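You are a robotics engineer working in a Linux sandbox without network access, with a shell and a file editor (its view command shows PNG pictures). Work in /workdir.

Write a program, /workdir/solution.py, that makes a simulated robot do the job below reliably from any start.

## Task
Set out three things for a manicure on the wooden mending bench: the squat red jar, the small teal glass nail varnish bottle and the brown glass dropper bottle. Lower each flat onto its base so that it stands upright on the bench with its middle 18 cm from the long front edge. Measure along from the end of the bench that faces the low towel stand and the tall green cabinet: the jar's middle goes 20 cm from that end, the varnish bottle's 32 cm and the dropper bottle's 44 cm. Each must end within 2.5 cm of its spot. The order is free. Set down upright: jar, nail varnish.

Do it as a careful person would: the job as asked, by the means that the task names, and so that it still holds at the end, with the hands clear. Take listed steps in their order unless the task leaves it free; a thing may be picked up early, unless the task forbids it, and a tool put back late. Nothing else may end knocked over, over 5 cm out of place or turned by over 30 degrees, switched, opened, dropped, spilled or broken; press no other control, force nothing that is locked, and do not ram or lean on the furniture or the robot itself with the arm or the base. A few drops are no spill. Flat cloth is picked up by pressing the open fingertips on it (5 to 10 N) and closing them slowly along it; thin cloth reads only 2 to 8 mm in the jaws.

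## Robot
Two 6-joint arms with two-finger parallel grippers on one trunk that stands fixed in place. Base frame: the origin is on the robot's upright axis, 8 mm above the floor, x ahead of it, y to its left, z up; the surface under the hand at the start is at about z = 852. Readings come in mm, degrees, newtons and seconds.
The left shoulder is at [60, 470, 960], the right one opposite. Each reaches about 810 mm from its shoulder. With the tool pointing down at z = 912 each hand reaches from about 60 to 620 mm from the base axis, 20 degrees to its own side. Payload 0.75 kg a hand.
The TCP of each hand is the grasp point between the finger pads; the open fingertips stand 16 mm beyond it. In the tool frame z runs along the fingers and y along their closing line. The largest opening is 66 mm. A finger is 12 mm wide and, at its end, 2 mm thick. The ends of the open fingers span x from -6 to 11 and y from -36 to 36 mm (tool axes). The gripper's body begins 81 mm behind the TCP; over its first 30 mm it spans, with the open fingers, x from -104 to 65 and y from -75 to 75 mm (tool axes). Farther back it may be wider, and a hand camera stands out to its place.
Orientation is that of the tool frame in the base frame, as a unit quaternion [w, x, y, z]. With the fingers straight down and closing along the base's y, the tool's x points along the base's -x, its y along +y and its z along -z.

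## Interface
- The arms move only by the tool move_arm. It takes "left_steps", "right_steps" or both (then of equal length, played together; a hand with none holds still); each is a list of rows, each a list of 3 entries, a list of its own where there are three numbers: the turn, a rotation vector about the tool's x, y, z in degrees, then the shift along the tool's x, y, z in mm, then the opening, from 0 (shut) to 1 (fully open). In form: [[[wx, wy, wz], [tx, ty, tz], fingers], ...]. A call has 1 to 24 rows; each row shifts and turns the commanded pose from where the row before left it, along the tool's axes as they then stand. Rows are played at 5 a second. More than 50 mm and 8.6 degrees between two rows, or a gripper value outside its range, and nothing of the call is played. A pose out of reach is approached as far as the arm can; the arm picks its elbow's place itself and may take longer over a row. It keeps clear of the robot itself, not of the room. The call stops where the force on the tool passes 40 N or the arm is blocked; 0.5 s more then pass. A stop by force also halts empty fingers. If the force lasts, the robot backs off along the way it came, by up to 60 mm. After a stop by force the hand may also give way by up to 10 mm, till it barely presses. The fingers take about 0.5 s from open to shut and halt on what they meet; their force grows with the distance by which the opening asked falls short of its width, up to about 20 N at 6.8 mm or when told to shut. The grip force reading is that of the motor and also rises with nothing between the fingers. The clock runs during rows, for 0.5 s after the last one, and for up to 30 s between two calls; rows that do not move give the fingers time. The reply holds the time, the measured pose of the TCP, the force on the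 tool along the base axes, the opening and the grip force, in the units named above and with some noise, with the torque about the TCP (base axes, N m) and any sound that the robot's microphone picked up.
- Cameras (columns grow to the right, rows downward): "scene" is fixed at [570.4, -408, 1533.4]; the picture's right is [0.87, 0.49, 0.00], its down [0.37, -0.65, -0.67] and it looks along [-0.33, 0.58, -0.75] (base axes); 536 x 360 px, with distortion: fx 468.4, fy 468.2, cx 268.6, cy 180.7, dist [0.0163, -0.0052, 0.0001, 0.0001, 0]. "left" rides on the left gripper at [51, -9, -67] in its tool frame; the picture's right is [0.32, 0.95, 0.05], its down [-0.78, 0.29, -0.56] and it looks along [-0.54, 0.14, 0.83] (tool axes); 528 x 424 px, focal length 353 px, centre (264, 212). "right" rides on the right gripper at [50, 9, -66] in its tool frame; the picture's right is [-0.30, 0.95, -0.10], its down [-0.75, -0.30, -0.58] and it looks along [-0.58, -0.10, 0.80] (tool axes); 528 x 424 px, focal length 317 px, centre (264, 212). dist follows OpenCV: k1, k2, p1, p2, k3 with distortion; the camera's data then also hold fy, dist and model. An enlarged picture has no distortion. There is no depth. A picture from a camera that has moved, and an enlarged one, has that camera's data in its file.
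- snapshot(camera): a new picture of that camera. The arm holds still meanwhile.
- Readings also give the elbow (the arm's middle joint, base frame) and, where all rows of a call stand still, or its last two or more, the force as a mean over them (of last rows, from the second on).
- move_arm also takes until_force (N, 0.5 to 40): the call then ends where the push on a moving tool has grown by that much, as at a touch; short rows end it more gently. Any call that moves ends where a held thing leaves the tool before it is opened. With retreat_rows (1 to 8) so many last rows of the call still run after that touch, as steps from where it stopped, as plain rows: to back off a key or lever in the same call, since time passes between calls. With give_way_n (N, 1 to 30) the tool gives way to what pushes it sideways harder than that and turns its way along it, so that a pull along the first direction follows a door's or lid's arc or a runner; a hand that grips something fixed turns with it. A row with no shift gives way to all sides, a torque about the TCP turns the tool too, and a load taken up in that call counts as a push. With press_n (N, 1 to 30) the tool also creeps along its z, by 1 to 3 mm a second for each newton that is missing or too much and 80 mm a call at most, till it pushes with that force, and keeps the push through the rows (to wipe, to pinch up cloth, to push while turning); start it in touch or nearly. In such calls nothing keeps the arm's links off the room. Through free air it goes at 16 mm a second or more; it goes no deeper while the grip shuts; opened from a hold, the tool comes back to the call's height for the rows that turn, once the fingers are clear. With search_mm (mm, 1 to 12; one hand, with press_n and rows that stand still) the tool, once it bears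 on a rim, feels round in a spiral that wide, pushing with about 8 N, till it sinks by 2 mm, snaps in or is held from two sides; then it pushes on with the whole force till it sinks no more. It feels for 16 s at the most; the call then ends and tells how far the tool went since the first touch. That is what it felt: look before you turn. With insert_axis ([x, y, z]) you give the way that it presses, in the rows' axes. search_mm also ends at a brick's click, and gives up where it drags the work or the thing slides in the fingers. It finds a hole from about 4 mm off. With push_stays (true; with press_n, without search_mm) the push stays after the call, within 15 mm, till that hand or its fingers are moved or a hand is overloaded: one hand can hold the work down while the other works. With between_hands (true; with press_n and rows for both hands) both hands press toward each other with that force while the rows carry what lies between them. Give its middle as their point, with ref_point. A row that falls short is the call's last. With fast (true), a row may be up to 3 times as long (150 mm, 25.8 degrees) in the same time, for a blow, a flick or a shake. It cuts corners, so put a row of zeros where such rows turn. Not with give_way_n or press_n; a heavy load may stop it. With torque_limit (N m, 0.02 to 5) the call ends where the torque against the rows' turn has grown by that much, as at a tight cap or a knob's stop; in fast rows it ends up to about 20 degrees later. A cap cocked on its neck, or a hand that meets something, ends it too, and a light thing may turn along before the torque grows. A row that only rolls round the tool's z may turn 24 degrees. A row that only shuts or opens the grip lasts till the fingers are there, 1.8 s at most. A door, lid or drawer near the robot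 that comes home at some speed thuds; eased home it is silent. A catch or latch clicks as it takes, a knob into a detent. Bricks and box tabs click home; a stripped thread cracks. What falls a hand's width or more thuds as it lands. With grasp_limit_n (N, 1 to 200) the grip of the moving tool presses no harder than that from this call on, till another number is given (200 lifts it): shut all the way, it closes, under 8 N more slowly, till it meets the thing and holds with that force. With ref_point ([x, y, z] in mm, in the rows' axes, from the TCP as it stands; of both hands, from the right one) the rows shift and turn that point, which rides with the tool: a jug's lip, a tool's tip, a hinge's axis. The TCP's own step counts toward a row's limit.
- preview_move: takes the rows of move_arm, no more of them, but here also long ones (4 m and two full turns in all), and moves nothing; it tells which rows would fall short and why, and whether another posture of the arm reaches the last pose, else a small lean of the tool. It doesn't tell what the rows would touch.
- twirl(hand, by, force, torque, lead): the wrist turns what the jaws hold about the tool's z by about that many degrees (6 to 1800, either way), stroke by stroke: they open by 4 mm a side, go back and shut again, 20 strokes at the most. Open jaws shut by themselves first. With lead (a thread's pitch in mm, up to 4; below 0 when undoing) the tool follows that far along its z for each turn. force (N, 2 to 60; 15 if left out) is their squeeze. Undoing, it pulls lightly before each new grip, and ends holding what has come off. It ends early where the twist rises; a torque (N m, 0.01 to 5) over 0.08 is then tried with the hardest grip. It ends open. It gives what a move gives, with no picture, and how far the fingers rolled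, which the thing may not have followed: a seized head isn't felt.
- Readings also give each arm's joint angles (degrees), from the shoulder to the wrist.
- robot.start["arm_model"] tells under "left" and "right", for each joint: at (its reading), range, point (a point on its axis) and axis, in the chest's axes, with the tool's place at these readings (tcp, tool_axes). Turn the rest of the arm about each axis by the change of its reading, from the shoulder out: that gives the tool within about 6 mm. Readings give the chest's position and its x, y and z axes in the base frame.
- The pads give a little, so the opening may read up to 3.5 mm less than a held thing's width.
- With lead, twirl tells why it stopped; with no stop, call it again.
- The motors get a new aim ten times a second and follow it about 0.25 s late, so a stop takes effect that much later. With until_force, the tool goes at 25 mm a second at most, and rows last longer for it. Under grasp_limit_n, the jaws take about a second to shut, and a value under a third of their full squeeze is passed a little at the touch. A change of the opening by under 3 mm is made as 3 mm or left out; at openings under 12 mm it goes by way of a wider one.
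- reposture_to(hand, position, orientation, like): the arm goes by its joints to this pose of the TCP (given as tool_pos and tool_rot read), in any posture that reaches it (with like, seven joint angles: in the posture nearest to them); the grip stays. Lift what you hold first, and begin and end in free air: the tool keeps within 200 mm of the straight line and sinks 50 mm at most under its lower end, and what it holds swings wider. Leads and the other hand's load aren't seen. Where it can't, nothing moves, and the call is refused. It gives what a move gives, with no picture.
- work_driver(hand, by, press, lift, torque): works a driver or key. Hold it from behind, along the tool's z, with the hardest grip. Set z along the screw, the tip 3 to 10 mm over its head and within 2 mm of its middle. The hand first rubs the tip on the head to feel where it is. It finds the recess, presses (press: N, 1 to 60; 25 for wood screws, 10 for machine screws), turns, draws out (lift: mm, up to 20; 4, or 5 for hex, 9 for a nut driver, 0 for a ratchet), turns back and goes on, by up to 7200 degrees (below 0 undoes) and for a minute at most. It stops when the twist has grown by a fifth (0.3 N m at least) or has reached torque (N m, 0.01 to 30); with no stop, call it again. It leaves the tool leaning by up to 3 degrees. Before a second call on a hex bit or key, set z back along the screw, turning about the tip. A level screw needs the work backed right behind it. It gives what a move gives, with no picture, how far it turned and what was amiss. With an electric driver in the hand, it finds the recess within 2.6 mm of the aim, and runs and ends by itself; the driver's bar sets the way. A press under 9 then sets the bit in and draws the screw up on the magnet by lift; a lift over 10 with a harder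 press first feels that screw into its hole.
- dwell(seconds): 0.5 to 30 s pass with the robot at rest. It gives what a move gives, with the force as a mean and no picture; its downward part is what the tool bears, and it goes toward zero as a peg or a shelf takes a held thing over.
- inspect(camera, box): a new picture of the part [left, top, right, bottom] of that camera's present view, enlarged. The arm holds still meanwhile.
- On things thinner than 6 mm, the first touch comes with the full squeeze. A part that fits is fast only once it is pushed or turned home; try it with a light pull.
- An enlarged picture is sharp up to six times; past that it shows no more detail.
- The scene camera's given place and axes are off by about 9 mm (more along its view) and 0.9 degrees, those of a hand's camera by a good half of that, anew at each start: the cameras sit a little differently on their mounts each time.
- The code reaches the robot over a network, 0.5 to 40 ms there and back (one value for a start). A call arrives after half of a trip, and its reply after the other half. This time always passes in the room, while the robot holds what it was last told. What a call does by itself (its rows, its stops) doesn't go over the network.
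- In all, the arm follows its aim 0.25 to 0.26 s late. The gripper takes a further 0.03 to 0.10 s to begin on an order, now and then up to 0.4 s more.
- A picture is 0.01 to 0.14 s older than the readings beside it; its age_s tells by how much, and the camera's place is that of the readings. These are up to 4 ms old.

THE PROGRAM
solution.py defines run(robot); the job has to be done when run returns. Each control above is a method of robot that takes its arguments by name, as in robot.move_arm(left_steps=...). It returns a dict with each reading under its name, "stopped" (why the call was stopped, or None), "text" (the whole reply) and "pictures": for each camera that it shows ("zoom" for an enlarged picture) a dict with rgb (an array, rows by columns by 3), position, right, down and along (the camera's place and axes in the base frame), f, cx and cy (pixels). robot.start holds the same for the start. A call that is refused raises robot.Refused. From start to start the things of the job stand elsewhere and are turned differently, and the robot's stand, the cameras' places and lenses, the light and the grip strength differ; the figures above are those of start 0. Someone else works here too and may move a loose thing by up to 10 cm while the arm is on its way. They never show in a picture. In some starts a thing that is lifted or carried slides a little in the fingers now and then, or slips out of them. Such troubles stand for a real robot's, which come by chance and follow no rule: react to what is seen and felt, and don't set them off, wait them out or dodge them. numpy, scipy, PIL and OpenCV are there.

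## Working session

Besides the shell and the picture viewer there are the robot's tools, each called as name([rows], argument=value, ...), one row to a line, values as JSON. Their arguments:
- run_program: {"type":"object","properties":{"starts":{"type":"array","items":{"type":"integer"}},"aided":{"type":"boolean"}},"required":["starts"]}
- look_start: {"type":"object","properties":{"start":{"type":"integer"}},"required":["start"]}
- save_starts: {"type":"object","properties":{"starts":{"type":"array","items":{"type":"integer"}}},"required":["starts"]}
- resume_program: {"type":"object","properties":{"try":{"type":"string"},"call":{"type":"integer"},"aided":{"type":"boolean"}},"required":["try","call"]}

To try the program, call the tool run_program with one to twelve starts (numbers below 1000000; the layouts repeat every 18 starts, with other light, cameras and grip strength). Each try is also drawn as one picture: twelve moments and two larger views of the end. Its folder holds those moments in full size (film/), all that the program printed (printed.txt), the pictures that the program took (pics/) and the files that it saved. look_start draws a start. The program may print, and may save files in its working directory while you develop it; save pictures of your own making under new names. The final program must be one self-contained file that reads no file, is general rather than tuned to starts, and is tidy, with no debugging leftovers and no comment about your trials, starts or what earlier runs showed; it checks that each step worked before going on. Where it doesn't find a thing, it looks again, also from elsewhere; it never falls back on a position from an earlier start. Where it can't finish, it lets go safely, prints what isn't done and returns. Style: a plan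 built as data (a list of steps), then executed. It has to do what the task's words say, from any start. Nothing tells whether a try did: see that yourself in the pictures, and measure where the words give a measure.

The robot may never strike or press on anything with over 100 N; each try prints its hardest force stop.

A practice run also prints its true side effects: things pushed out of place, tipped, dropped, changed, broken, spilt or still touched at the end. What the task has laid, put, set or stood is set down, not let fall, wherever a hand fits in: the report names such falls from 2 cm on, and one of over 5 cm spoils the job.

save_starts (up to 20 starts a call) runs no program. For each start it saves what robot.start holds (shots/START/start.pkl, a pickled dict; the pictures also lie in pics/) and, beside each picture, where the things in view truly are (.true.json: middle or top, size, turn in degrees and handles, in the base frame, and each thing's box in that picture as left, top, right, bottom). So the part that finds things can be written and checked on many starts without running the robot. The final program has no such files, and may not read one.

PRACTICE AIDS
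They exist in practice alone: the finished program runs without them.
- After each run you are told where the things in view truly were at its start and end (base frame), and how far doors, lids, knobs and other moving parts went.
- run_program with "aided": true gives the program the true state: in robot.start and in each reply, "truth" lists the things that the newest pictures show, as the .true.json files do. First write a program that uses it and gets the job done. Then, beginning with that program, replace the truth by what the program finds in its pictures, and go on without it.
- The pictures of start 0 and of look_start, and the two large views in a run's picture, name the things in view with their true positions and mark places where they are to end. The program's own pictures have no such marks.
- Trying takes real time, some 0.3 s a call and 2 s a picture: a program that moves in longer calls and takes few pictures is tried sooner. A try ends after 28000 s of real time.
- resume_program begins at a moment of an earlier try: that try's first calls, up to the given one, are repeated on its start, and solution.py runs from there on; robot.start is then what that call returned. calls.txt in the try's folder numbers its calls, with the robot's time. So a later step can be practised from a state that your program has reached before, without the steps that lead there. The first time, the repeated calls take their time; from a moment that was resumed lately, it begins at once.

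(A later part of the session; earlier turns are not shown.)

```bash
cd /workdir && ls && wc -l src/*.py && cat build.sh && cat src/a_base.py src/c_arm.py
```

```text
__pycache__
all.pkl
ana.py
build.sh
dev.py
e1.pkl
e2.pkl
ed.py
explib.py
fing.py
fo.py
fr.py
h2.py
h3.py
h4.py
held.py
lag.py
lag2.py
moves.py
o1
o2
off.py
out.txt
p1.py
p2.py
p3.py
p4.py
p5.py
p6.py
p7.py
ph.py
pics
pl.py
pl2.py
replay.py
res.py
runs
shots
solution.py
sp.py
src
src_old
src_v9
start0
sv.py
sv2.py
t1.py
t2.py
t3.py
t4.py
t5.py
t6.py
t7.py
t8.py
tr.py
truth.py
vp.py
  128 src/a_base.py
  585 src/b_see.py
  166 src/c_arm.py
  233 src/d_plan.py
  247 src/e_job.py
   25 src/z_dev.py
 1384 total
#!/bin/sh
cd /workdir; cat src/[a-e]_*.py > solution.py; [ "$1" = final ] || cat src/z_dev.py >> solution.py; python -m py_compile solution.py && wc -l solution.py
"""Stand a jar, a nail varnish bottle and a dropper bottle in a row on the mending bench.

Outlines of the bench, the things and the fingers, traced in many pictures, go into one
least-squares fit that also finds the errors of the cameras and the arms. From that fit a plan
is built as a list of steps. Each step is checked; after a mishap the robot looks again and
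plans anew.

Units are mm, degrees and newtons. Poses are 4 x 4 matrices in the bench frame, unless they are
readings or commands: from the front corner of the top, x runs to the back and y along the edge.
"""
import copy
import itertools
from dataclasses import dataclass, field, replace

import cv2
import numpy as np
from scipy import ndimage
from scipy.spatial.transform import Rotation


# ---------------------------------------------------------------- the job

@dataclass(eq=False)
class Part:
    """A convex, round part of a thing."""
    colour: str        # key of View.likeness
    profile: tuple     # (height, radius) from bottom to top
    slack: float       # how far its true outline may stray from the profile


@dataclass(eq=False)
class Thing:
    name: str
    along: float       # its spot's distance from the bench's end
    parts: tuple       # from bottom to top
    spread: tuple      # how much its size and its slimness vary
    grip: float        # where it is held, as a share of its height
    widths: tuple      # least and greatest opening with it in the jaws
    opening: float     # opening with which the fingers go round it

    @property
    def height(self):
        return self.parts[-1].profile[-1][0]

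    @property
    def radius(self):
        return max(r for part in self.parts for _, r in part.profile)


JAR = Thing("jar", 200, (
    Part("red", ((0, 23.5), (3, 26), (50, 26)), 0.5),
    Part("grey", ((50, 27), (61.5, 27), (63, 25.5)), 0.3),
), spread=(0.05, 0.01), grip=0.76, widths=(42, 62), opening=66)
VARNISH = Thing("nail varnish", 320, (
    Part("teal", ((1, 13), (4, 14.8), (29, 14.8), (36, 8)), 1.8),
    Part("dark", ((36, 7.5), (70.5, 5.6), (72, 4.2)), 0.4),
), spread=(0.05, 0.07), grip=0.80, widths=(7, 20), opening=46)
DROPPER = Thing("dropper bottle", 440, (
    Part("label", ((0, 14.5), (2, 16), (44, 16)), 0.6),
    Part("brown", ((44, 16), (51, 16), (58, 13.1), (62, 9)), 0.4),
    Part("dark", ((62, 9.3), (74, 9.3)), 0.5),
    Part("dark", ((74, 5.1), (88, 6), (92, 3)), 0.5),
), spread=(0.03, 0.01), grip=0.5, widths=(25, 37), opening=60)
THINGS = (JAR, VARNISH, DROPPER)
DEPTH = 180            # the spots' distance from the front edge
HANDS = ("left", "right")


# ---------------------------------------------------------------- geometry

UP = np.array([0.0, 0.0, 1.0])


def turn(degrees):
    return cv2.Rodrigues(np.radians(np.asarray(degrees, float)))[0]


def pose(position, axes=np.eye(3)):
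    result = np.eye(4)
    result[:3, :3], result[:3, 3] = axes, position
    return result


def carried(frame, points):
    """Points given in a frame, in the axes that the frame is given in."""
    return np.asarray(points, float) @ frame[:3, :3].T + frame[:3, 3]


def nudged(frame, change):
    """The frame shifted by change[:3] and turned about its own origin by change[3:]."""
    return pose(frame[:3, 3] + change[:3], turn(change[3:]) @ frame[:3, :3])


def shifted(frame, shift):
    return pose(frame[:3, 3] + shift, frame[:3, :3])


def difference(start, end):
    """The change that nudges start into end."""
    rotation = Rotation.from_matrix(end[:3, :3] @ start[:3, :3].T)
    return np.r_[end[:3, 3] - start[:3, 3], rotation.as_rotvec(degrees=True)]


def tool_axes(heading, lean):
    """Fingers closing on the level and leaning from straight down toward the heading."""
    return turn([0, 0, heading]) @ turn([0, -lean, 0]) @ np.diag([-1.0, 1.0, -1.0])


def resting(thing, place):
    """Frame of a thing that stands at (x, y), or lies at (x, y, heading of its top)."""
    if len(place) == 2:
        return pose([*place, 0])
    axes = turn(UP * place[2]) @ turn([0, 90, 0])
    return pose([*place[:2], thing.radius] - axes[:, 2] * thing.height / 2, axes)


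def displaced(place, shift):
    return np.r_[place[:2] + shift[:2], place[2:]]


def length(vectors):
    return np.linalg.norm(vectors, axis=-1)


def ramp(values, zero, one):
    return np.clip((values - zero) / (one - zero), 0, 1)



# ---------------------------------------------------------------- the arms

class Mishap(Exception):
    """A step did not work out."""


class ForceStop(Mishap):
    """The force reading has stopped the arm."""


def backed(tool, distance):
    """The tool drawn back along its fingers."""
    return shifted(tool, -distance * tool[:3, 2])


def stages(start, end, shift, angle):
    """Poses along the straight way to the end, no more than this shift and angle apart."""
    way = difference(start, end)
    count = int(max(length(way[:3]) / shift, length(way[3:]) / angle)) + 1
    return [nudged(start, way * i / count) for i in range(1, count + 1)]


class Arm:
    """An arm with soft joints, steered by its readings and by what the fit knows of its errors."""

    JOINTS = [0, 1, 3, 4, 5, 6]    # those of the readings that move
    STRETCHED = 62                 # the elbow's angle in a stretched arm, at the most

    def __init__(self, robot, world, hand):
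        self.robot, self.world, self.hand = robot, world, hand
        model = robot.start["arm_model"][hand]
        self.home, self.points, self.axes = (np.array(model[key], float)[self.JOINTS]
                                             for key in ("at", "point", "axis"))
        self.points += robot.start["chest position"]
        self.tcp = np.add(model["tcp"], robot.start["chest position"])
        # How far each joint trails its command when it runs backward and forward; learnt in use.
        self.lags = np.array([[-0.2, -2.5, -0.9, -0.1, -0.3, -0.1], [0.2, -0.2, 0.2, 0.1, 0.2, 0.1]])
        self.jaws, self.view = FULL_OPENING, None
        self.read(robot.start)
        self.command = self.tool

    def read(self, reply):
        w, x, y, z = reply[f"{self.hand}_tool_rot"]
        self.tool = pose(reply[f"{self.hand}_tool_pos"], Rotation.from_quat([x, y, z, w]).as_matrix())
        self.angles = np.array(reply[f"{self.hand}_joint angles"], float)[self.JOINTS]
        self.opening = reply[f"{self.hand}_gripper_width"]
        if reply.get("stopped") or "out of reach" in reply.get("text", ""):
            self.command = self.tool
            reason = reply.get("stopped") or f"out of the {self.hand} arm's reach"
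            raise ForceStop(reason) if "force" in reason else Mishap(reason)

    def jacobian(self, further=0.0):
        """How the tool shifts and turns for a degree of each joint, with the joints turned further."""
        link, lines = np.eye(4), []
        for axis, point, angle in zip(self.axes, self.points, self.angles + further - self.home):
            lines.append((link[:3, :3] @ axis, carried(link, point)))
            link = link @ pose(point, turn(axis * angle)) @ pose(-point)
        tcp = carried(link, self.tcp)
        return np.column_stack([np.r_[np.radians(np.cross(axis, tcp - point)), axis]
                                for axis, point in lines])

    def pose(self):
        return self.world.true_tool(self.hand, self.tool, self.jacobian(), self.view)

    def shoulder(self):
        return carried(self.world.base(), self.points[1])

    def strain(self, positions, axes):
        """How awkward these tool poses are for the arm; infinite where it can't take them."""
        upper, fore = length(self.points[[2, 4]] - self.points[[1, 2]])
        wrist = positions - length(self.tcp - self.points[4]) * axes[:, 2] - self.shoulder()
        span, level = length(wrist), length(wrist[:, :2])
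        outward = wrist * [1, 1, 0] / level[:, None]
        dip = np.arccos(np.clip((span ** 2 + fore ** 2 - upper ** 2) / (2 * span * fore), -1, 1))
        rise = (np.arctan2(wrist[:, 2], level) - dip)[:, None]
        bend = np.degrees(np.arccos((outward * np.cos(rise) + UP * np.sin(rise)) @ axes[:, 2]))
        twist = np.degrees(np.arccos(np.clip(np.cross(UP, outward) @ axes[:, 1], -1, 1)))
        spare = upper + fore - span
        possible = (spare > 18) & (span > 250) & (bend > 25) & (bend < 118) & (twist < 120)
        return np.where(possible, 4 * ramp(spare, 80, 18) ** 2 + (twist / 70) ** 2, np.inf)

    def swing(self, position, heading, lean):
        """Go through free air to a pose given in the base frame."""
        self.command, self.view = pose(position, tool_axes(heading, lean)), None
        x, y, z, w = Rotation.from_matrix(self.command[:3, :3]).as_quat().tolist()
        self.read(self.robot.reposture_to(hand=self.hand, position=self.command[:3, 3].tolist(),
                                          orientation=[w, x, y, z]))

    def play(self, commands, openings=None):
        rows = []
        for command, self.jaws in zip(commands, openings or [self.jaws] * len(commands)):
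            shift, rotation = difference(self.command, command).reshape(2, 3) @ self.command[:3, :3]
            rows.append([rotation.tolist(), shift.tolist(), float(self.jaws / FULL_OPENING)])
            self.command = command
        self.read(self.robot.move_arm(**{f"{self.hand}_steps": rows}))

    def set_jaws(self, opening):
        openings = [*np.linspace(min(self.opening, FULL_OPENING), opening, 5)[1:], opening]
        self.play([self.command] * len(openings), openings)

    def lag(self):
        return np.linalg.solve(self.jacobian(), difference(self.tool, self.command))

    def load(self, tool):
        """Factors for the lags: the shoulder's grows as the hand goes farther out."""
        lever = length((backed(tool, 120)[:3, 3] - self.points[1])[:2])
        return np.array([1, lever / 450, 1, 1, 1, 1])

    def change_to(self, target):
        """The change, in the base's axes, that takes the tool to a true pose."""
        return (difference(self.pose(), target).reshape(2, 3) @ self.world.base()[:3, :3]).ravel()

    def glide(self, target, pace):
        """One stroke toward a true pose, leading each joint by the lag that it will have."""
        change, before, lag = self.change_to(target), self.angles, self.lag()
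        turns, commands, signs = 0.0, [], []
        for tool in (self.tool, nudged(self.tool, change)):
            jacobian = self.jacobian(turns)
            turns = np.linalg.solve(jacobian, change)
            ways = (turns > 0).astype(int), np.arange(6)
            signs.append(np.sign(turns) * (abs(turns) > 0.08))
            lag = np.where(signs[-1], self.lags[ways] * self.load(tool), lag)
            commands.append(nudged(tool, jacobian @ lag))
        self.play(stages(self.command, commands[0], 12, 6) + stages(*commands, pace, 6))
        surprise = np.clip(self.lag() / self.load(self.tool) - self.lags[ways], -0.6, 0.6)
        ran = (self.angles - before) * signs[1] > 0.15
        gain = np.where(ran, 0.3, surprise * signs[1] > 0) * (signs[0] == signs[1])
        self.lags[ways] += gain * surprise

    def zigzag(self, target):
        """Go in short rises and falls. On a stretched arm, the friction of shoulder and elbow
        reads as a large force if they turn opposite ways; like this, they never do."""
        for stage in stages(self.pose(), target, 6, 4):
            inverse = np.linalg.inv(self.jacobian())
            rising = np.minimum(inverse[1:3] @ self.change_to(stage), 0) - 0.3
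            shift = self.world.base()[:3, :3] @ np.linalg.solve(inverse[:3, :3], [0, *rising])
            self.glide(shifted(self.pose(), shift), 6)
            self.glide(stage, 6)

    def move(self, target, stroke=45, pace=12):
        """Go along a straight line to a true pose, stroke by stroke."""
        for stage in stages(self.pose(), target, stroke, stroke / 3):
            try:
                self.glide(stage, pace)
            except ForceStop:
                if self.angles[2] > self.STRETCHED:
                    raise
                self.zigzag(stage)

    def align(self, target, tolerance):
        """Correct the pose along those of the tool's axes on which it is out of tolerance."""
        for tries in itertools.count():
            tool = self.pose()
            miss = (target[:3, 3] - tool[:3, 3]) @ target[:3, :3]
            miss *= abs(miss) > np.multiply(tolerance, 1 if tries < 4 else 2)
            if not miss.any():
                return
            if tries == 7:
                raise Mishap(f"the {self.hand} hand does not get to its aim")
            self.move(shifted(tool, target[:3, :3] @ miss))

    def look(self):
        self.view = View(self.hand, self.robot.snapshot(camera=self.hand)["pictures"][self.hand], self)
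        return self.view
```

```bash
cd /workdir && cat src/d_plan.py src/z_dev.py; cat solution.py | tail -30
```

```text
# ---------------------------------------------------------------- the plan

HOVER = 165        # the hand comes and goes at this height, above the tallest thing
LOWEST = 22        # with the tool this high, the fingertips just clear the bench
LIFT = 15          # things are carried low, and round one another
NEAR_ENOUGH = 12   # a thing that is seen this close to its spot is well within the tolerance
PICK_UP = ("grip", "lift")
PUT_DOWN = ("lower", "let_go", "rest")


@dataclass
class Step:
    action: str                 # a method of Job
    hand: str
    thing: Thing
    axes: np.ndarray            # that the tool is to have
    place: np.ndarray = None    # that the thing is bound for


def transfer(hand, thing, axes, end_axes, route):
    """The steps that take a thing, carry it along a route of places and put it down."""
    return [Step("approach", hand, thing, axes),
            *(Step(action, hand, thing, end_axes, route[0]) for action in PICK_UP),
            *(Step("carry", hand, thing, end_axes, place) for place in route),
            *(Step(action, hand, thing, end_axes, route[-1]) for action in PUT_DOWN)]


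def spot(thing):
    return np.array([DEPTH, thing.along], float)


def in_place(thing, place):
    return len(place) == 2 and length(place - spot(thing)) < NEAR_ENOUGH


def raised(tool, height):
    """The tool drawn back along its fingers till it is at least this high."""
    return backed(tool, max(height - tool[2, 3], 0) / -tool[2, 2])


def gripping(world, thing, place, axes):
    """The tool's pose with the thing between the middles of its pads."""
    frame = resting(thing, place) @ world.stretch(thing)
    tool = pose(carried(frame, UP * thing.grip * thing.height) - 2 * axes[:, 0], axes)
    return raised(tool, LOWEST)


def hovering(tool):
    return raised(tool, HOVER)


def way_strain(arm, tool, shifts):
    """The strain on the way in to a pose of the tool, for each of these level shifts of it."""
    shifts = np.pad(shifts, ((0, 0), (0, 1)))
    return np.maximum(*(arm.strain(end[:3, 3] + shifts, tool[:3, :3])
                        for end in (tool, hovering(tool))))


def gripper_points(opening):
    """Corners of the fingers and the gripper's body, all along their way in (tool frame)."""
    depths = np.linspace(-81, 16, 12)
    slices = [(-half, half, opening / 2 + np.interp(z, (-55, -30, 16), (27, 21, 3)), z)
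              for z, half in zip(depths, np.interp(depths, (-55, 16), (25, 8)))]
    slices += [(-35, 35, 75, -81), (-35, 35, 75, -111), (-104, 0, 25, -81),
               (40, 72, 26, -60), (40, 72, 26, -111)]
    return np.array([(x, y, z - back) for rear, front, side, z in slices for x in (rear, front)
                     for y in (-side, side) for back in range(0, 160, 20)])


def crowding(clearance):
    return np.where(clearance > 0, 14 * ramp(clearance, 32, 0) ** 2, np.inf)


class Planner:
    """Chooses the order, the hands, their lean and the ways; hands a thing on where need be."""

    MOVE_COST = 8
    STOPS = np.mgrid[60:300:25, 70:800:35].reshape(2, -1).T.astype(float)

    def __init__(self, world, arms, failed):
        self.world, self.arms, self.failed = world, arms, failed
        self.onward = {thing: self.onward_costs(thing) for thing in world.places}

    def distrust(self, hand, thing, axes):
        """Cost for each failed step with a grip much like this one."""
        return 2 * sum(step.hand == hand and step.thing is thing and np.sum(step.axes * axes) > 2.8
                       for step in self.failed)

    def clearance(self, thing, tool, hold, places):
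        """Map of how far the tool and its load keep from the other things, shifted to each cell."""
        load = [turn(UP * angle) @ [thing.radius - 4, 0, z]
                for angle in range(0, 360, 30) for z in (0, thing.height)]
        points = carried(tool, np.vstack([gripper_points(thing.opening), carried(hold, load)]))
        free = np.ones(MAP, np.uint8)
        for other in (other for other in places if other is not thing):
            frame = resting(other, places[other]) @ self.world.stretch(other)
            for part in other.parts:
                heights, radii = np.transpose(part.profile)
                ends = carried(frame, UP * heights[[0, -1], None])
                top = ends[:, 2].max() + radii.max() * length(frame[2, :2])
                hits = (ends[:, None] - points[points[:, 2] < top + 12]).reshape(-1, 3)
                hull = cv2.convexHull(np.round(hits[:, 1::-1] / CELL).astype(np.int32))
                cv2.fillConvexPoly(free, hull, 0)
                cv2.polylines(free, [hull], True, 0, int(2 * radii.max() / CELL))
        return np.minimum(cv2.distanceTransform(free, cv2.DIST_L2, 5), 100) * CELL

    def gap(self, thing, tool, hold, places):
        """How far the tool and its load are from the other things."""
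        cell = np.array(MAP) // 2
        return self.clearance(thing, shifted(tool, [*-cell * CELL, 0]), hold, places)[tuple(cell)]

    def options(self, thing, start, places, stops):
        """For each grip that can take the thing at start: the cost of ending at each stop, and a
        function for the cost of the straight ways from a place to the stops."""
        clutter = 3 * ramp(self.world.bare_wood - thing.radius, 25, -10) ** 2
        ends = np.vstack([start, stops])
        for hand, lean, heading in itertools.product(HANDS, range(0, 49, 12), range(-120, 121, 15)):
            tool = gripping(self.world, thing, (0, 0), tool_axes(heading, lean))
            costs = way_strain(self.arms[hand], tool, ends) + (lean / 40) ** 2 + 4 * (lean > 40)
            costs += self.distrust(hand, thing, tool[:3, :3]) / 2
            if np.isinf(costs[0]):
                continue
            clearance = self.clearance(thing, tool, np.linalg.inv(tool), places)

            def hazard(points, clearance=clearance):
                cells = points[..., ::-1] / CELL
                return crowding(sampled(clearance, cells)) + sampled(clutter, cells)

            def ways(place, hazard=hazard):
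                return (0.25 + hazard(np.linspace(place, stops, 30)).mean(axis=0)) * (length(stops - place) + 1) / 50

            costs += hazard(ends[None])[0]
            if np.isfinite(costs[0]):
                yield hand, tool[:3, :3], costs[0] + costs[1:], ways

    def moves(self, thing, places):
        """The cheapest move to the thing's spot, and that to a stop on the way: (cost, steps)."""
        start, goal = places[thing], spot(thing)
        stops = np.vstack([goal, self.STOPS])
        direct, halfway = [], []
        for hand, axes, costs, ways in self.options(thing, start, places, stops):
            outward = ways(start)
            totals = np.where(np.isfinite(costs), costs[0] + outward + ways(goal), np.inf)
            totals[1:] += 0.2
            best = totals.argmin()
            route = [stops[best], goal] if best else [goal]
            direct.append((totals[best], hand, axes, route))
            totals = (costs + outward)[1:] + self.onward[thing]
            totals[length(self.STOPS - start) < 50] = np.inf
            best = totals.argmin()
            halfway.append((totals[best], hand, axes, [self.STOPS[best]]))
        for choices in filter(None, (direct, halfway)):
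            cost, hand, axes, route = min(choices, key=lambda choice: choice[0])
            if np.isfinite(cost):
                yield cost, transfer(hand, thing, axes, axes, route)

    def onward_costs(self, thing):
        """What it costs to bring the thing from each stop to its spot, with the others in theirs."""
        options = self.options(thing, spot(thing), {t: spot(t) for t in THINGS}, self.STOPS)
        return np.min([np.full(len(self.STOPS), 100.0),
                       *(costs + ways(spot(thing)) for _, _, costs, ways in options)], axis=0)

    def arrange(self, places):
        """Steps that bring the standing things to their spots, or as many of them as can be."""
        def to_move(places):
            return [t for t, place in places.items() if len(place) == 2 and not in_place(t, place)]

        queue, best = [(0.0, places, [])], (len(to_move(places)), [])
        for _ in range(40):
            if not queue or best[0] == 0:
                break
            queue.sort(key=lambda state: state[0] + 2 * self.MOVE_COST * len(to_move(state[1])))
            spent, places, steps = queue.pop(0)
            if len(to_move(places)) < best[0]:
                best = len(to_move(places)), steps
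            for thing in to_move(places):
                for cost, more in self.moves(thing, places):
                    after = {**places, thing: more[-1].place}
                    queue.append((spent + cost + self.MOVE_COST, after, steps + more))
        return best[1]

    def turnings(self, thing, places, choices):
        """Steps for each choice of (hand, axes, end axes, end place) that works, the best first."""
        found = []
        for hand, axes, end_axes, end in choices:
            first = gripping(self.world, thing, places[thing], axes)
            last = gripping(self.world, thing, end, end_axes)
            tools = [first, *stages(pose([*first[:2, 3], last[2, 3]], axes), last, 30, 15)]
            cost = np.max([self.arms[hand].strain(tool[None, :3, 3], tool[:3, :3])
                           for tool in (hovering(first), *tools, hovering(last))])
            if np.isfinite(cost):
                hold = np.linalg.inv(first) @ resting(thing, places[thing])
                cost += max(crowding(self.gap(thing, tool, hold, places)) for tool in tools)
                cost += self.distrust(hand, thing, axes) + len(tools) / 5
                found.append((cost, transfer(hand, thing, axes, end_axes, [end])))
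        return [steps for cost, steps in sorted(found, key=lambda f: f[0]) if np.isfinite(cost)]

    def nearer(self, hand, place):
        """A place, and others on the bench that are nearer to that hand's shoulder."""
        way = self.arms[hand].shoulder()[:2] - place[:2]
        return [np.maximum(place[:2] + step * way / length(way), 80) for step in (0, 70, 140)]

    def stand_up(self, thing, places):
        """Steps that right a lying thing by a quarter turn of the tool, if there are any."""
        start, choices = places[thing], []
        for hand, lean, veer in itertools.product(HANDS, (-40, -28, 44), range(-120, 121, 30)):
            heading = start[2] + 180 * (lean > 0)
            axes = tool_axes(heading, lean), tool_axes(heading + veer, lean - 90 * np.sign(lean))
            choices += [(hand, *axes, end) for end in self.nearer(hand, start)]
        return next(iter(self.turnings(thing, places, choices)), [])

    def turn_and_stand_up(self, thing, places):
        """Steps that first lay a lying thing nearer and another way round, and then right it."""
        start, choices = places[thing], []
        for hand, heading, lean, veer in itertools.product(
                HANDS, (start[2], start[2] + 180), (0, 22, 44), range(-150, 151, 30)):
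            axes = tool_axes(heading, lean), tool_axes(heading + veer, lean)
            choices += [(hand, *axes, np.r_[end, start[2] + veer])
                        for end in self.nearer(hand, start)]
        for steps in self.turnings(thing, places, choices)[:40]:
            more = self.stand_up(thing, {**places, thing: steps[-1].place})
            if more:
                return steps + more
        return []

    def plan(self):
        places = {thing: self.world.place(thing) for thing in self.world.places}
        for thing in (thing for thing in places if len(places[thing]) == 3):
            steps = self.stand_up(thing, places) or self.turn_and_stand_up(thing, places)
            if steps:
                return steps
        return self.arrange(places)


# ---- development wrapper
import pickle, sys, time, traceback
_run = run
class _Rec:
    def __init__(s, robot):
        s.r = robot; s.start = robot.start; s.Refused = robot.Refused; s.log = [('start', {}, s.pack(robot.start), '')]
    def pack(s, r):
        r = dict(r)
        if r.get('pictures'): r['pictures'] = {c: {**p, 'rgb': cv2.imencode('.png', np.asarray(p['rgb']))[1]} for c, p in r['pictures'].items()}
        return r
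    def __getattr__(s, name):
        def call(**kw):
            where = '>'.join(f.name for f in traceback.extract_stack()[:-1] if f.name in dir(Job) + dir(Arm) and f.name not in ('execute', 'play', 'attempt'))
            try: r = getattr(s.r, name)(**kw)
            except s.Refused as e:
                s.log.append((name, kw, str(e), where)); raise
            s.log.append((name, kw, s.pack(r), where)); return r
        return call
def run(robot):
    rec = _Rec(robot); t0 = time.process_time()
    try: _run(rec)
    except Exception: print(traceback.format_exc()[-700:])
    pickle.dump(rec.log, open('rec.pkl', 'wb')); print('calls', len(rec.log), 'cpu', round(time.process_time() - t0))
                for action in PUT_DOWN:
                    self.attempt(getattr(self, action), arm, here)
                return


def run(robot):
    job = Job(robot)
    job.survey()
    for _ in range(ROUNDS):
        plan = Planner(job.world, job.arms, job.failed).plan()
        if not plan:
            break
        job.execute(plan)
        job.survey()
    for thing in THINGS:
        if thing not in job.world.places:
            print(f"Not done: the {thing.name} is not found standing on the bench.")
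        elif not in_place(thing, job.world.place(thing)):
            print(f"Not done: the {thing.name} does not stand on its spot.")

def run(robot):
    job=Job(robot);arm=job.arms['right'];arm.jaws=0
    job.world.value['bench'][:]=[0,0,868,0]
    arm.command=arm.tool
    r0=arm.read
    def read(r):
        print(np.round(r['right_tool_pos']).astype(int).tolist(),round(length(r['right_contact_force'])),r['right_joint angles'][3],'STOP'*bool(r['stopped']),end='; ');r0(r)
    arm.read=read
    x,y,z,w=Rotation.from_matrix(arm.tool[:3,:3]).as_quat().tolist()
    arm.move(shifted(arm.pose(),np.array([-48,-64,0])),pace=10)
```

```bash
cd /workdir && cat src/e_job.py
```

```text
# ---------------------------------------------------------------- doing it

SHUT = 4       # under this opening the jaws are empty
ROUNDS = 12    # of planning, doing and looking, at the most
# Poses from which the hands look over the bench: position in the base frame, heading and lean.
REST = {"left": ((370, 430, 1180), -90, 0), "right": ((370, -420, 1180), 92, 0)}
READY = {"left": ((370, 430, 1180), -35, 0), "right": ((370, -420, 1180), 35, 0)}
VIEWPOINTS = {
    "left": [((280, 160, 1160), -10, -6), ((370, 220, 1160), -90, -3)],
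    "right": [((380, -200, 1150), -80, -12), ((270, -170, 1160), 5, -6),
              ((320, -280, 1150), 55, -12), ((400, -280, 1170), 95, 0)],
}
MORE_VIEWPOINTS = {
    "left": [((260, 70, 1110), -20, 0), ((300, 330, 1130), -10, -10), ((420, 250, 1100), -100, 10)],
    "right": [((460, -330, 1110), -50, -5), ((260, -80, 1110), 10, 0), ((440, -280, 1100), 100, 5)],
}


@dataclass
class Grasp:
    """A thing in the jaws, and its frame in the tool's."""
    arm: Arm
    thing: Thing
    heading: np.ndarray    # with which it is to lie; empty if it is to stand
    frame: np.ndarray      # as it is now
    taken: np.ndarray      # as it was gripped
    marks: tuple = None    # what the hand's camera saw of it last

    def place(self):
        middle = carried(self.arm.pose() @ self.frame, UP * self.thing.height / 2)
        return np.r_[middle[:2], self.heading]

    def over(self, place, height):
        """The tool's pose with the thing over a place, righted as far as the arm can do that."""
        frame = shifted(resting(self.thing, place), UP * height)
        pivot = difference(self.taken, self.frame)[3:]
        for share in np.linspace(1, 0, 5):
            hold = pose(self.frame[:3, 3], turn(share * pivot) @ self.taken[:3, :3])
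            tool = frame @ np.linalg.inv(hold)
            if np.isfinite(way_strain(self.arm, tool, np.zeros((1, 2)))):
                break
        return tool

    def feel(self):
        if not self.thing.widths[0] < self.arm.opening < self.thing.widths[1]:
            raise Mishap(f"the {self.thing.name} is not in the jaws")

    def see(self, world, view):
        """Follow a slide in the jaws, as the change since the hand's last picture."""
        eye, stretch = world.mount(view), world.stretch(self.thing)
        if self.marks:
            points, gradients = self.marks
            slide = find_slide(view, eye, carried(self.frame @ stretch, points), gradients)
            if slide is None:
                raise Mishap(f"the {self.thing.name} is not seen in the jaws")
            self.frame = slide @ self.frame
        self.marks = surface_marks(view, eye, self.thing, self.frame @ stretch)
        slid = difference(np.eye(4), self.frame @ np.linalg.inv(self.taken))
        if length(slid[:3]) > 11 or length(slid[3:]) > 24:
            raise Mishap(f"the {self.thing.name} has slid too far in the jaws")


class Job:
    """Carries out the steps of a plan; each raises Mishap unless it has worked."""

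    def __init__(self, robot):
        self.robot, self.world = robot, World()
        self.arms = {hand: Arm(robot, self.world, hand) for hand in HANDS}
        self.bench_found = False
        self.grasp, self.failed = None, []

    def attempt(self, action, *arguments):
        """Run an action and tell whether it has worked."""
        try:
            action(*arguments)
        except (Mishap, self.robot.Refused) as mishap:
            print(f"{action.__name__}: {mishap}")
            return False
        return True

    def scene(self):
        return View("scene", self.robot.snapshot(camera="scene")["pictures"]["scene"])

    def look_around(self, viewpoints):
        views = []
        for hand, arm in self.arms.items():
            for viewpoint in [*viewpoints[hand], REST[hand]]:
                self.attempt(arm.swing, *viewpoint)
                views.append(arm.look())
        return views + [self.scene()]

    def survey(self):
        """Find the bench and the things afresh, from further viewpoints if need be."""
        world, views = self.world, []
        world.places = {}
        for hand, arm in self.arms.items():
            self.attempt(arm.swing, *REST[hand])
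        for viewpoints in (VIEWPOINTS, MORE_VIEWPOINTS):
            views += self.look_around(viewpoints)
            if not self.bench_found:
                for hand in HANDS:
                    world.trace_fingers([view for view in views if view.camera == hand])
            for view in views:
                world.admit(view)
            self.bench_found |= world.find_bench(views, self.bench_found)
            missing = [thing for thing in THINGS if thing not in world.places]
            if self.bench_found and all([world.find_thing(thing, views) for thing in missing]):
                break
        world.refine()
        world.map_bare_wood([view for view in views if view.tool is not None])
        for view in views:
            view.drop_picture()

    def check(self, view):
        """Take in a new picture; gives the things that it shows, which must not have moved."""
        world, grasp = self.world, self.grasp
        world.admit(view)
        if grasp:
            if view.camera == grasp.arm.hand:
                grasp.see(world, view)
            cover = world.cover(view, grasp.thing, grasp.arm.pose() @ grasp.frame)
            view.seen *= 1 - grown(cover, 8)
        moves = {thing: world.follow(view, thing) for thing in world.places}
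        view.drop_picture()
        world.refine()
        for thing, distance in moves.items():
            if distance is not None and distance > 12:
                raise Mishap(f"the {thing.name} is not where it was")
        return [thing for thing, distance in moves.items() if distance is not None]

    def check_way(self, arm):
        """Look over the things with the cameras that are not busy."""
        self.check(self.scene())
        for other in self.arms.values():
            if other is not arm:
                self.check(other.look())

    def approach(self, arm, step):
        """Come in along the fingers, looking and correcting on the way."""
        thing = step.thing

        def aim():
            return gripping(self.world, thing, self.world.place(thing), step.axes)

        arm.swing(*READY[arm.hand])
        arm.set_jaws(thing.opening)
        arm.move(hovering(aim()), stroke=110, pace=25)
        for distance in (length(arm.pose()[:3, 3] - aim()[:3, 3]), 80, 48, 24, 0):
            arm.move(backed(aim(), distance))
            if thing not in self.check(arm.look()) and distance == 48:
                raise Mishap(f"the {thing.name} is not seen from close by")
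            arm.align(backed(aim(), distance), (4, 1.5, 3.5) if distance < 80 else 8)

    def grip(self, arm, step):
        """Shut the jaws. The thing's frame is spun to give the tool the step's axes later."""
        arm.set_jaws(0)
        frame = np.linalg.inv(arm.pose()) @ resting(step.thing, self.world.place(step.thing))
        x, y, _ = resting(step.thing, step.place)[:3, :3].T @ step.axes @ frame[:3, 0]
        frame = frame @ pose(0, turn(-UP * np.degrees(np.arctan2(y, x))))
        grasp = Grasp(arm, step.thing, step.place[2:], frame, frame)
        grasp.feel()
        self.grasp = grasp
        del self.world.places[step.thing]
        self.check(arm.look())

    def lift(self, arm, step):
        tool = arm.pose()
        tool[2, 3] = self.grasp.over(step.place, LIFT)[2, 3]
        arm.move(tool, pace=6)
        self.grasp.feel()
        self.check_way(arm)

    def look_at_load(self, arm):
        """See how the held thing sits; raise and right it again if it has slid."""
        before = self.grasp.frame
        self.check(arm.look())
        if not np.allclose(before, self.grasp.frame):
            arm.move(self.grasp.over(self.grasp.place(), LIFT), pace=6)

    def carry(self, arm, step):
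        self.look_at_load(arm)
        count = len(stages(arm.pose(), self.grasp.over(step.place, LIFT), 80, 30))
        for remaining in range(count, 0, -1):
            way = difference(arm.pose(), self.grasp.over(step.place, LIFT))
            way[[0, 1, 3, 4, 5]] /= remaining
            arm.move(nudged(arm.pose(), way), pace=10)
            self.grasp.feel()
            self.look_at_load(arm)

    def lower(self, arm, step):
        """Lower what is held till the bench bears it, and ease the push off again."""
        if not self.grasp or arm.opening < SHUT:
            return
        arm.move(self.grasp.over(step.place, LIFT - 3), pace=4)
        arm.move(shifted(arm.pose(), -6 * UP), pace=4)    # takes up the joints' lag downward
        heights = [arm.tool[2, 3]]
        while len(heights) < 4 or heights[-4] - heights[-1] > 2.5:
            if len(heights) > 18:
                raise Mishap("the bench is not felt")
            arm.play([shifted(arm.command, -2.5 * UP)])
            heights.append(arm.tool[2, 3])
        arm.play([shifted(arm.command, 6 * UP)])
        self.grasp.feel()
        self.world.settle(step.thing, self.grasp.place())

    def let_go(self, arm, step):
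        """Open the jaws, draw back along the fingers and see that the thing has stayed."""
        self.grasp = None
        if arm.opening > SHUT:    # else the thing may stand beside them, and opening would tip it
            arm.set_jaws(step.thing.opening)
        arm.move(hovering(arm.pose()), stroke=30)
        self.check(arm.look())

    def rest(self, arm, step):
        position, heading, lean = READY[arm.hand]
        way = difference(arm.pose(), self.world.base() @ pose(position, tool_axes(heading, lean)))
        arm.move(nudged(arm.pose(), way / 2), stroke=110, pace=25)
        arm.swing(*REST[arm.hand])
        arm.set_jaws(FULL_OPENING)

    def execute(self, plan):
        """Go through the steps. If one fails, put down what is held and draw the hand clear."""
        for step in plan:
            arm = self.arms[step.hand]
            if not self.attempt(getattr(self, step.action), arm, step):
                self.failed.append(step)
                here = replace(step, place=self.grasp.place()) if self.grasp else step
                for action in PUT_DOWN:
                    self.attempt(getattr(self, action), arm, here)
                return


def run(robot):
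    job = Job(robot)
    job.survey()
    for _ in range(ROUNDS):
        plan = Planner(job.world, job.arms, job.failed).plan()
        if not plan:
            break
        job.execute(plan)
        job.survey()
    for thing in THINGS:
        if thing not in job.world.places:
            print(f"Not done: the {thing.name} is not found standing on the bench.")
        elif not in_place(thing, job.world.place(thing)):
            print(f"Not done: the {thing.name} does not stand on its spot.")
```

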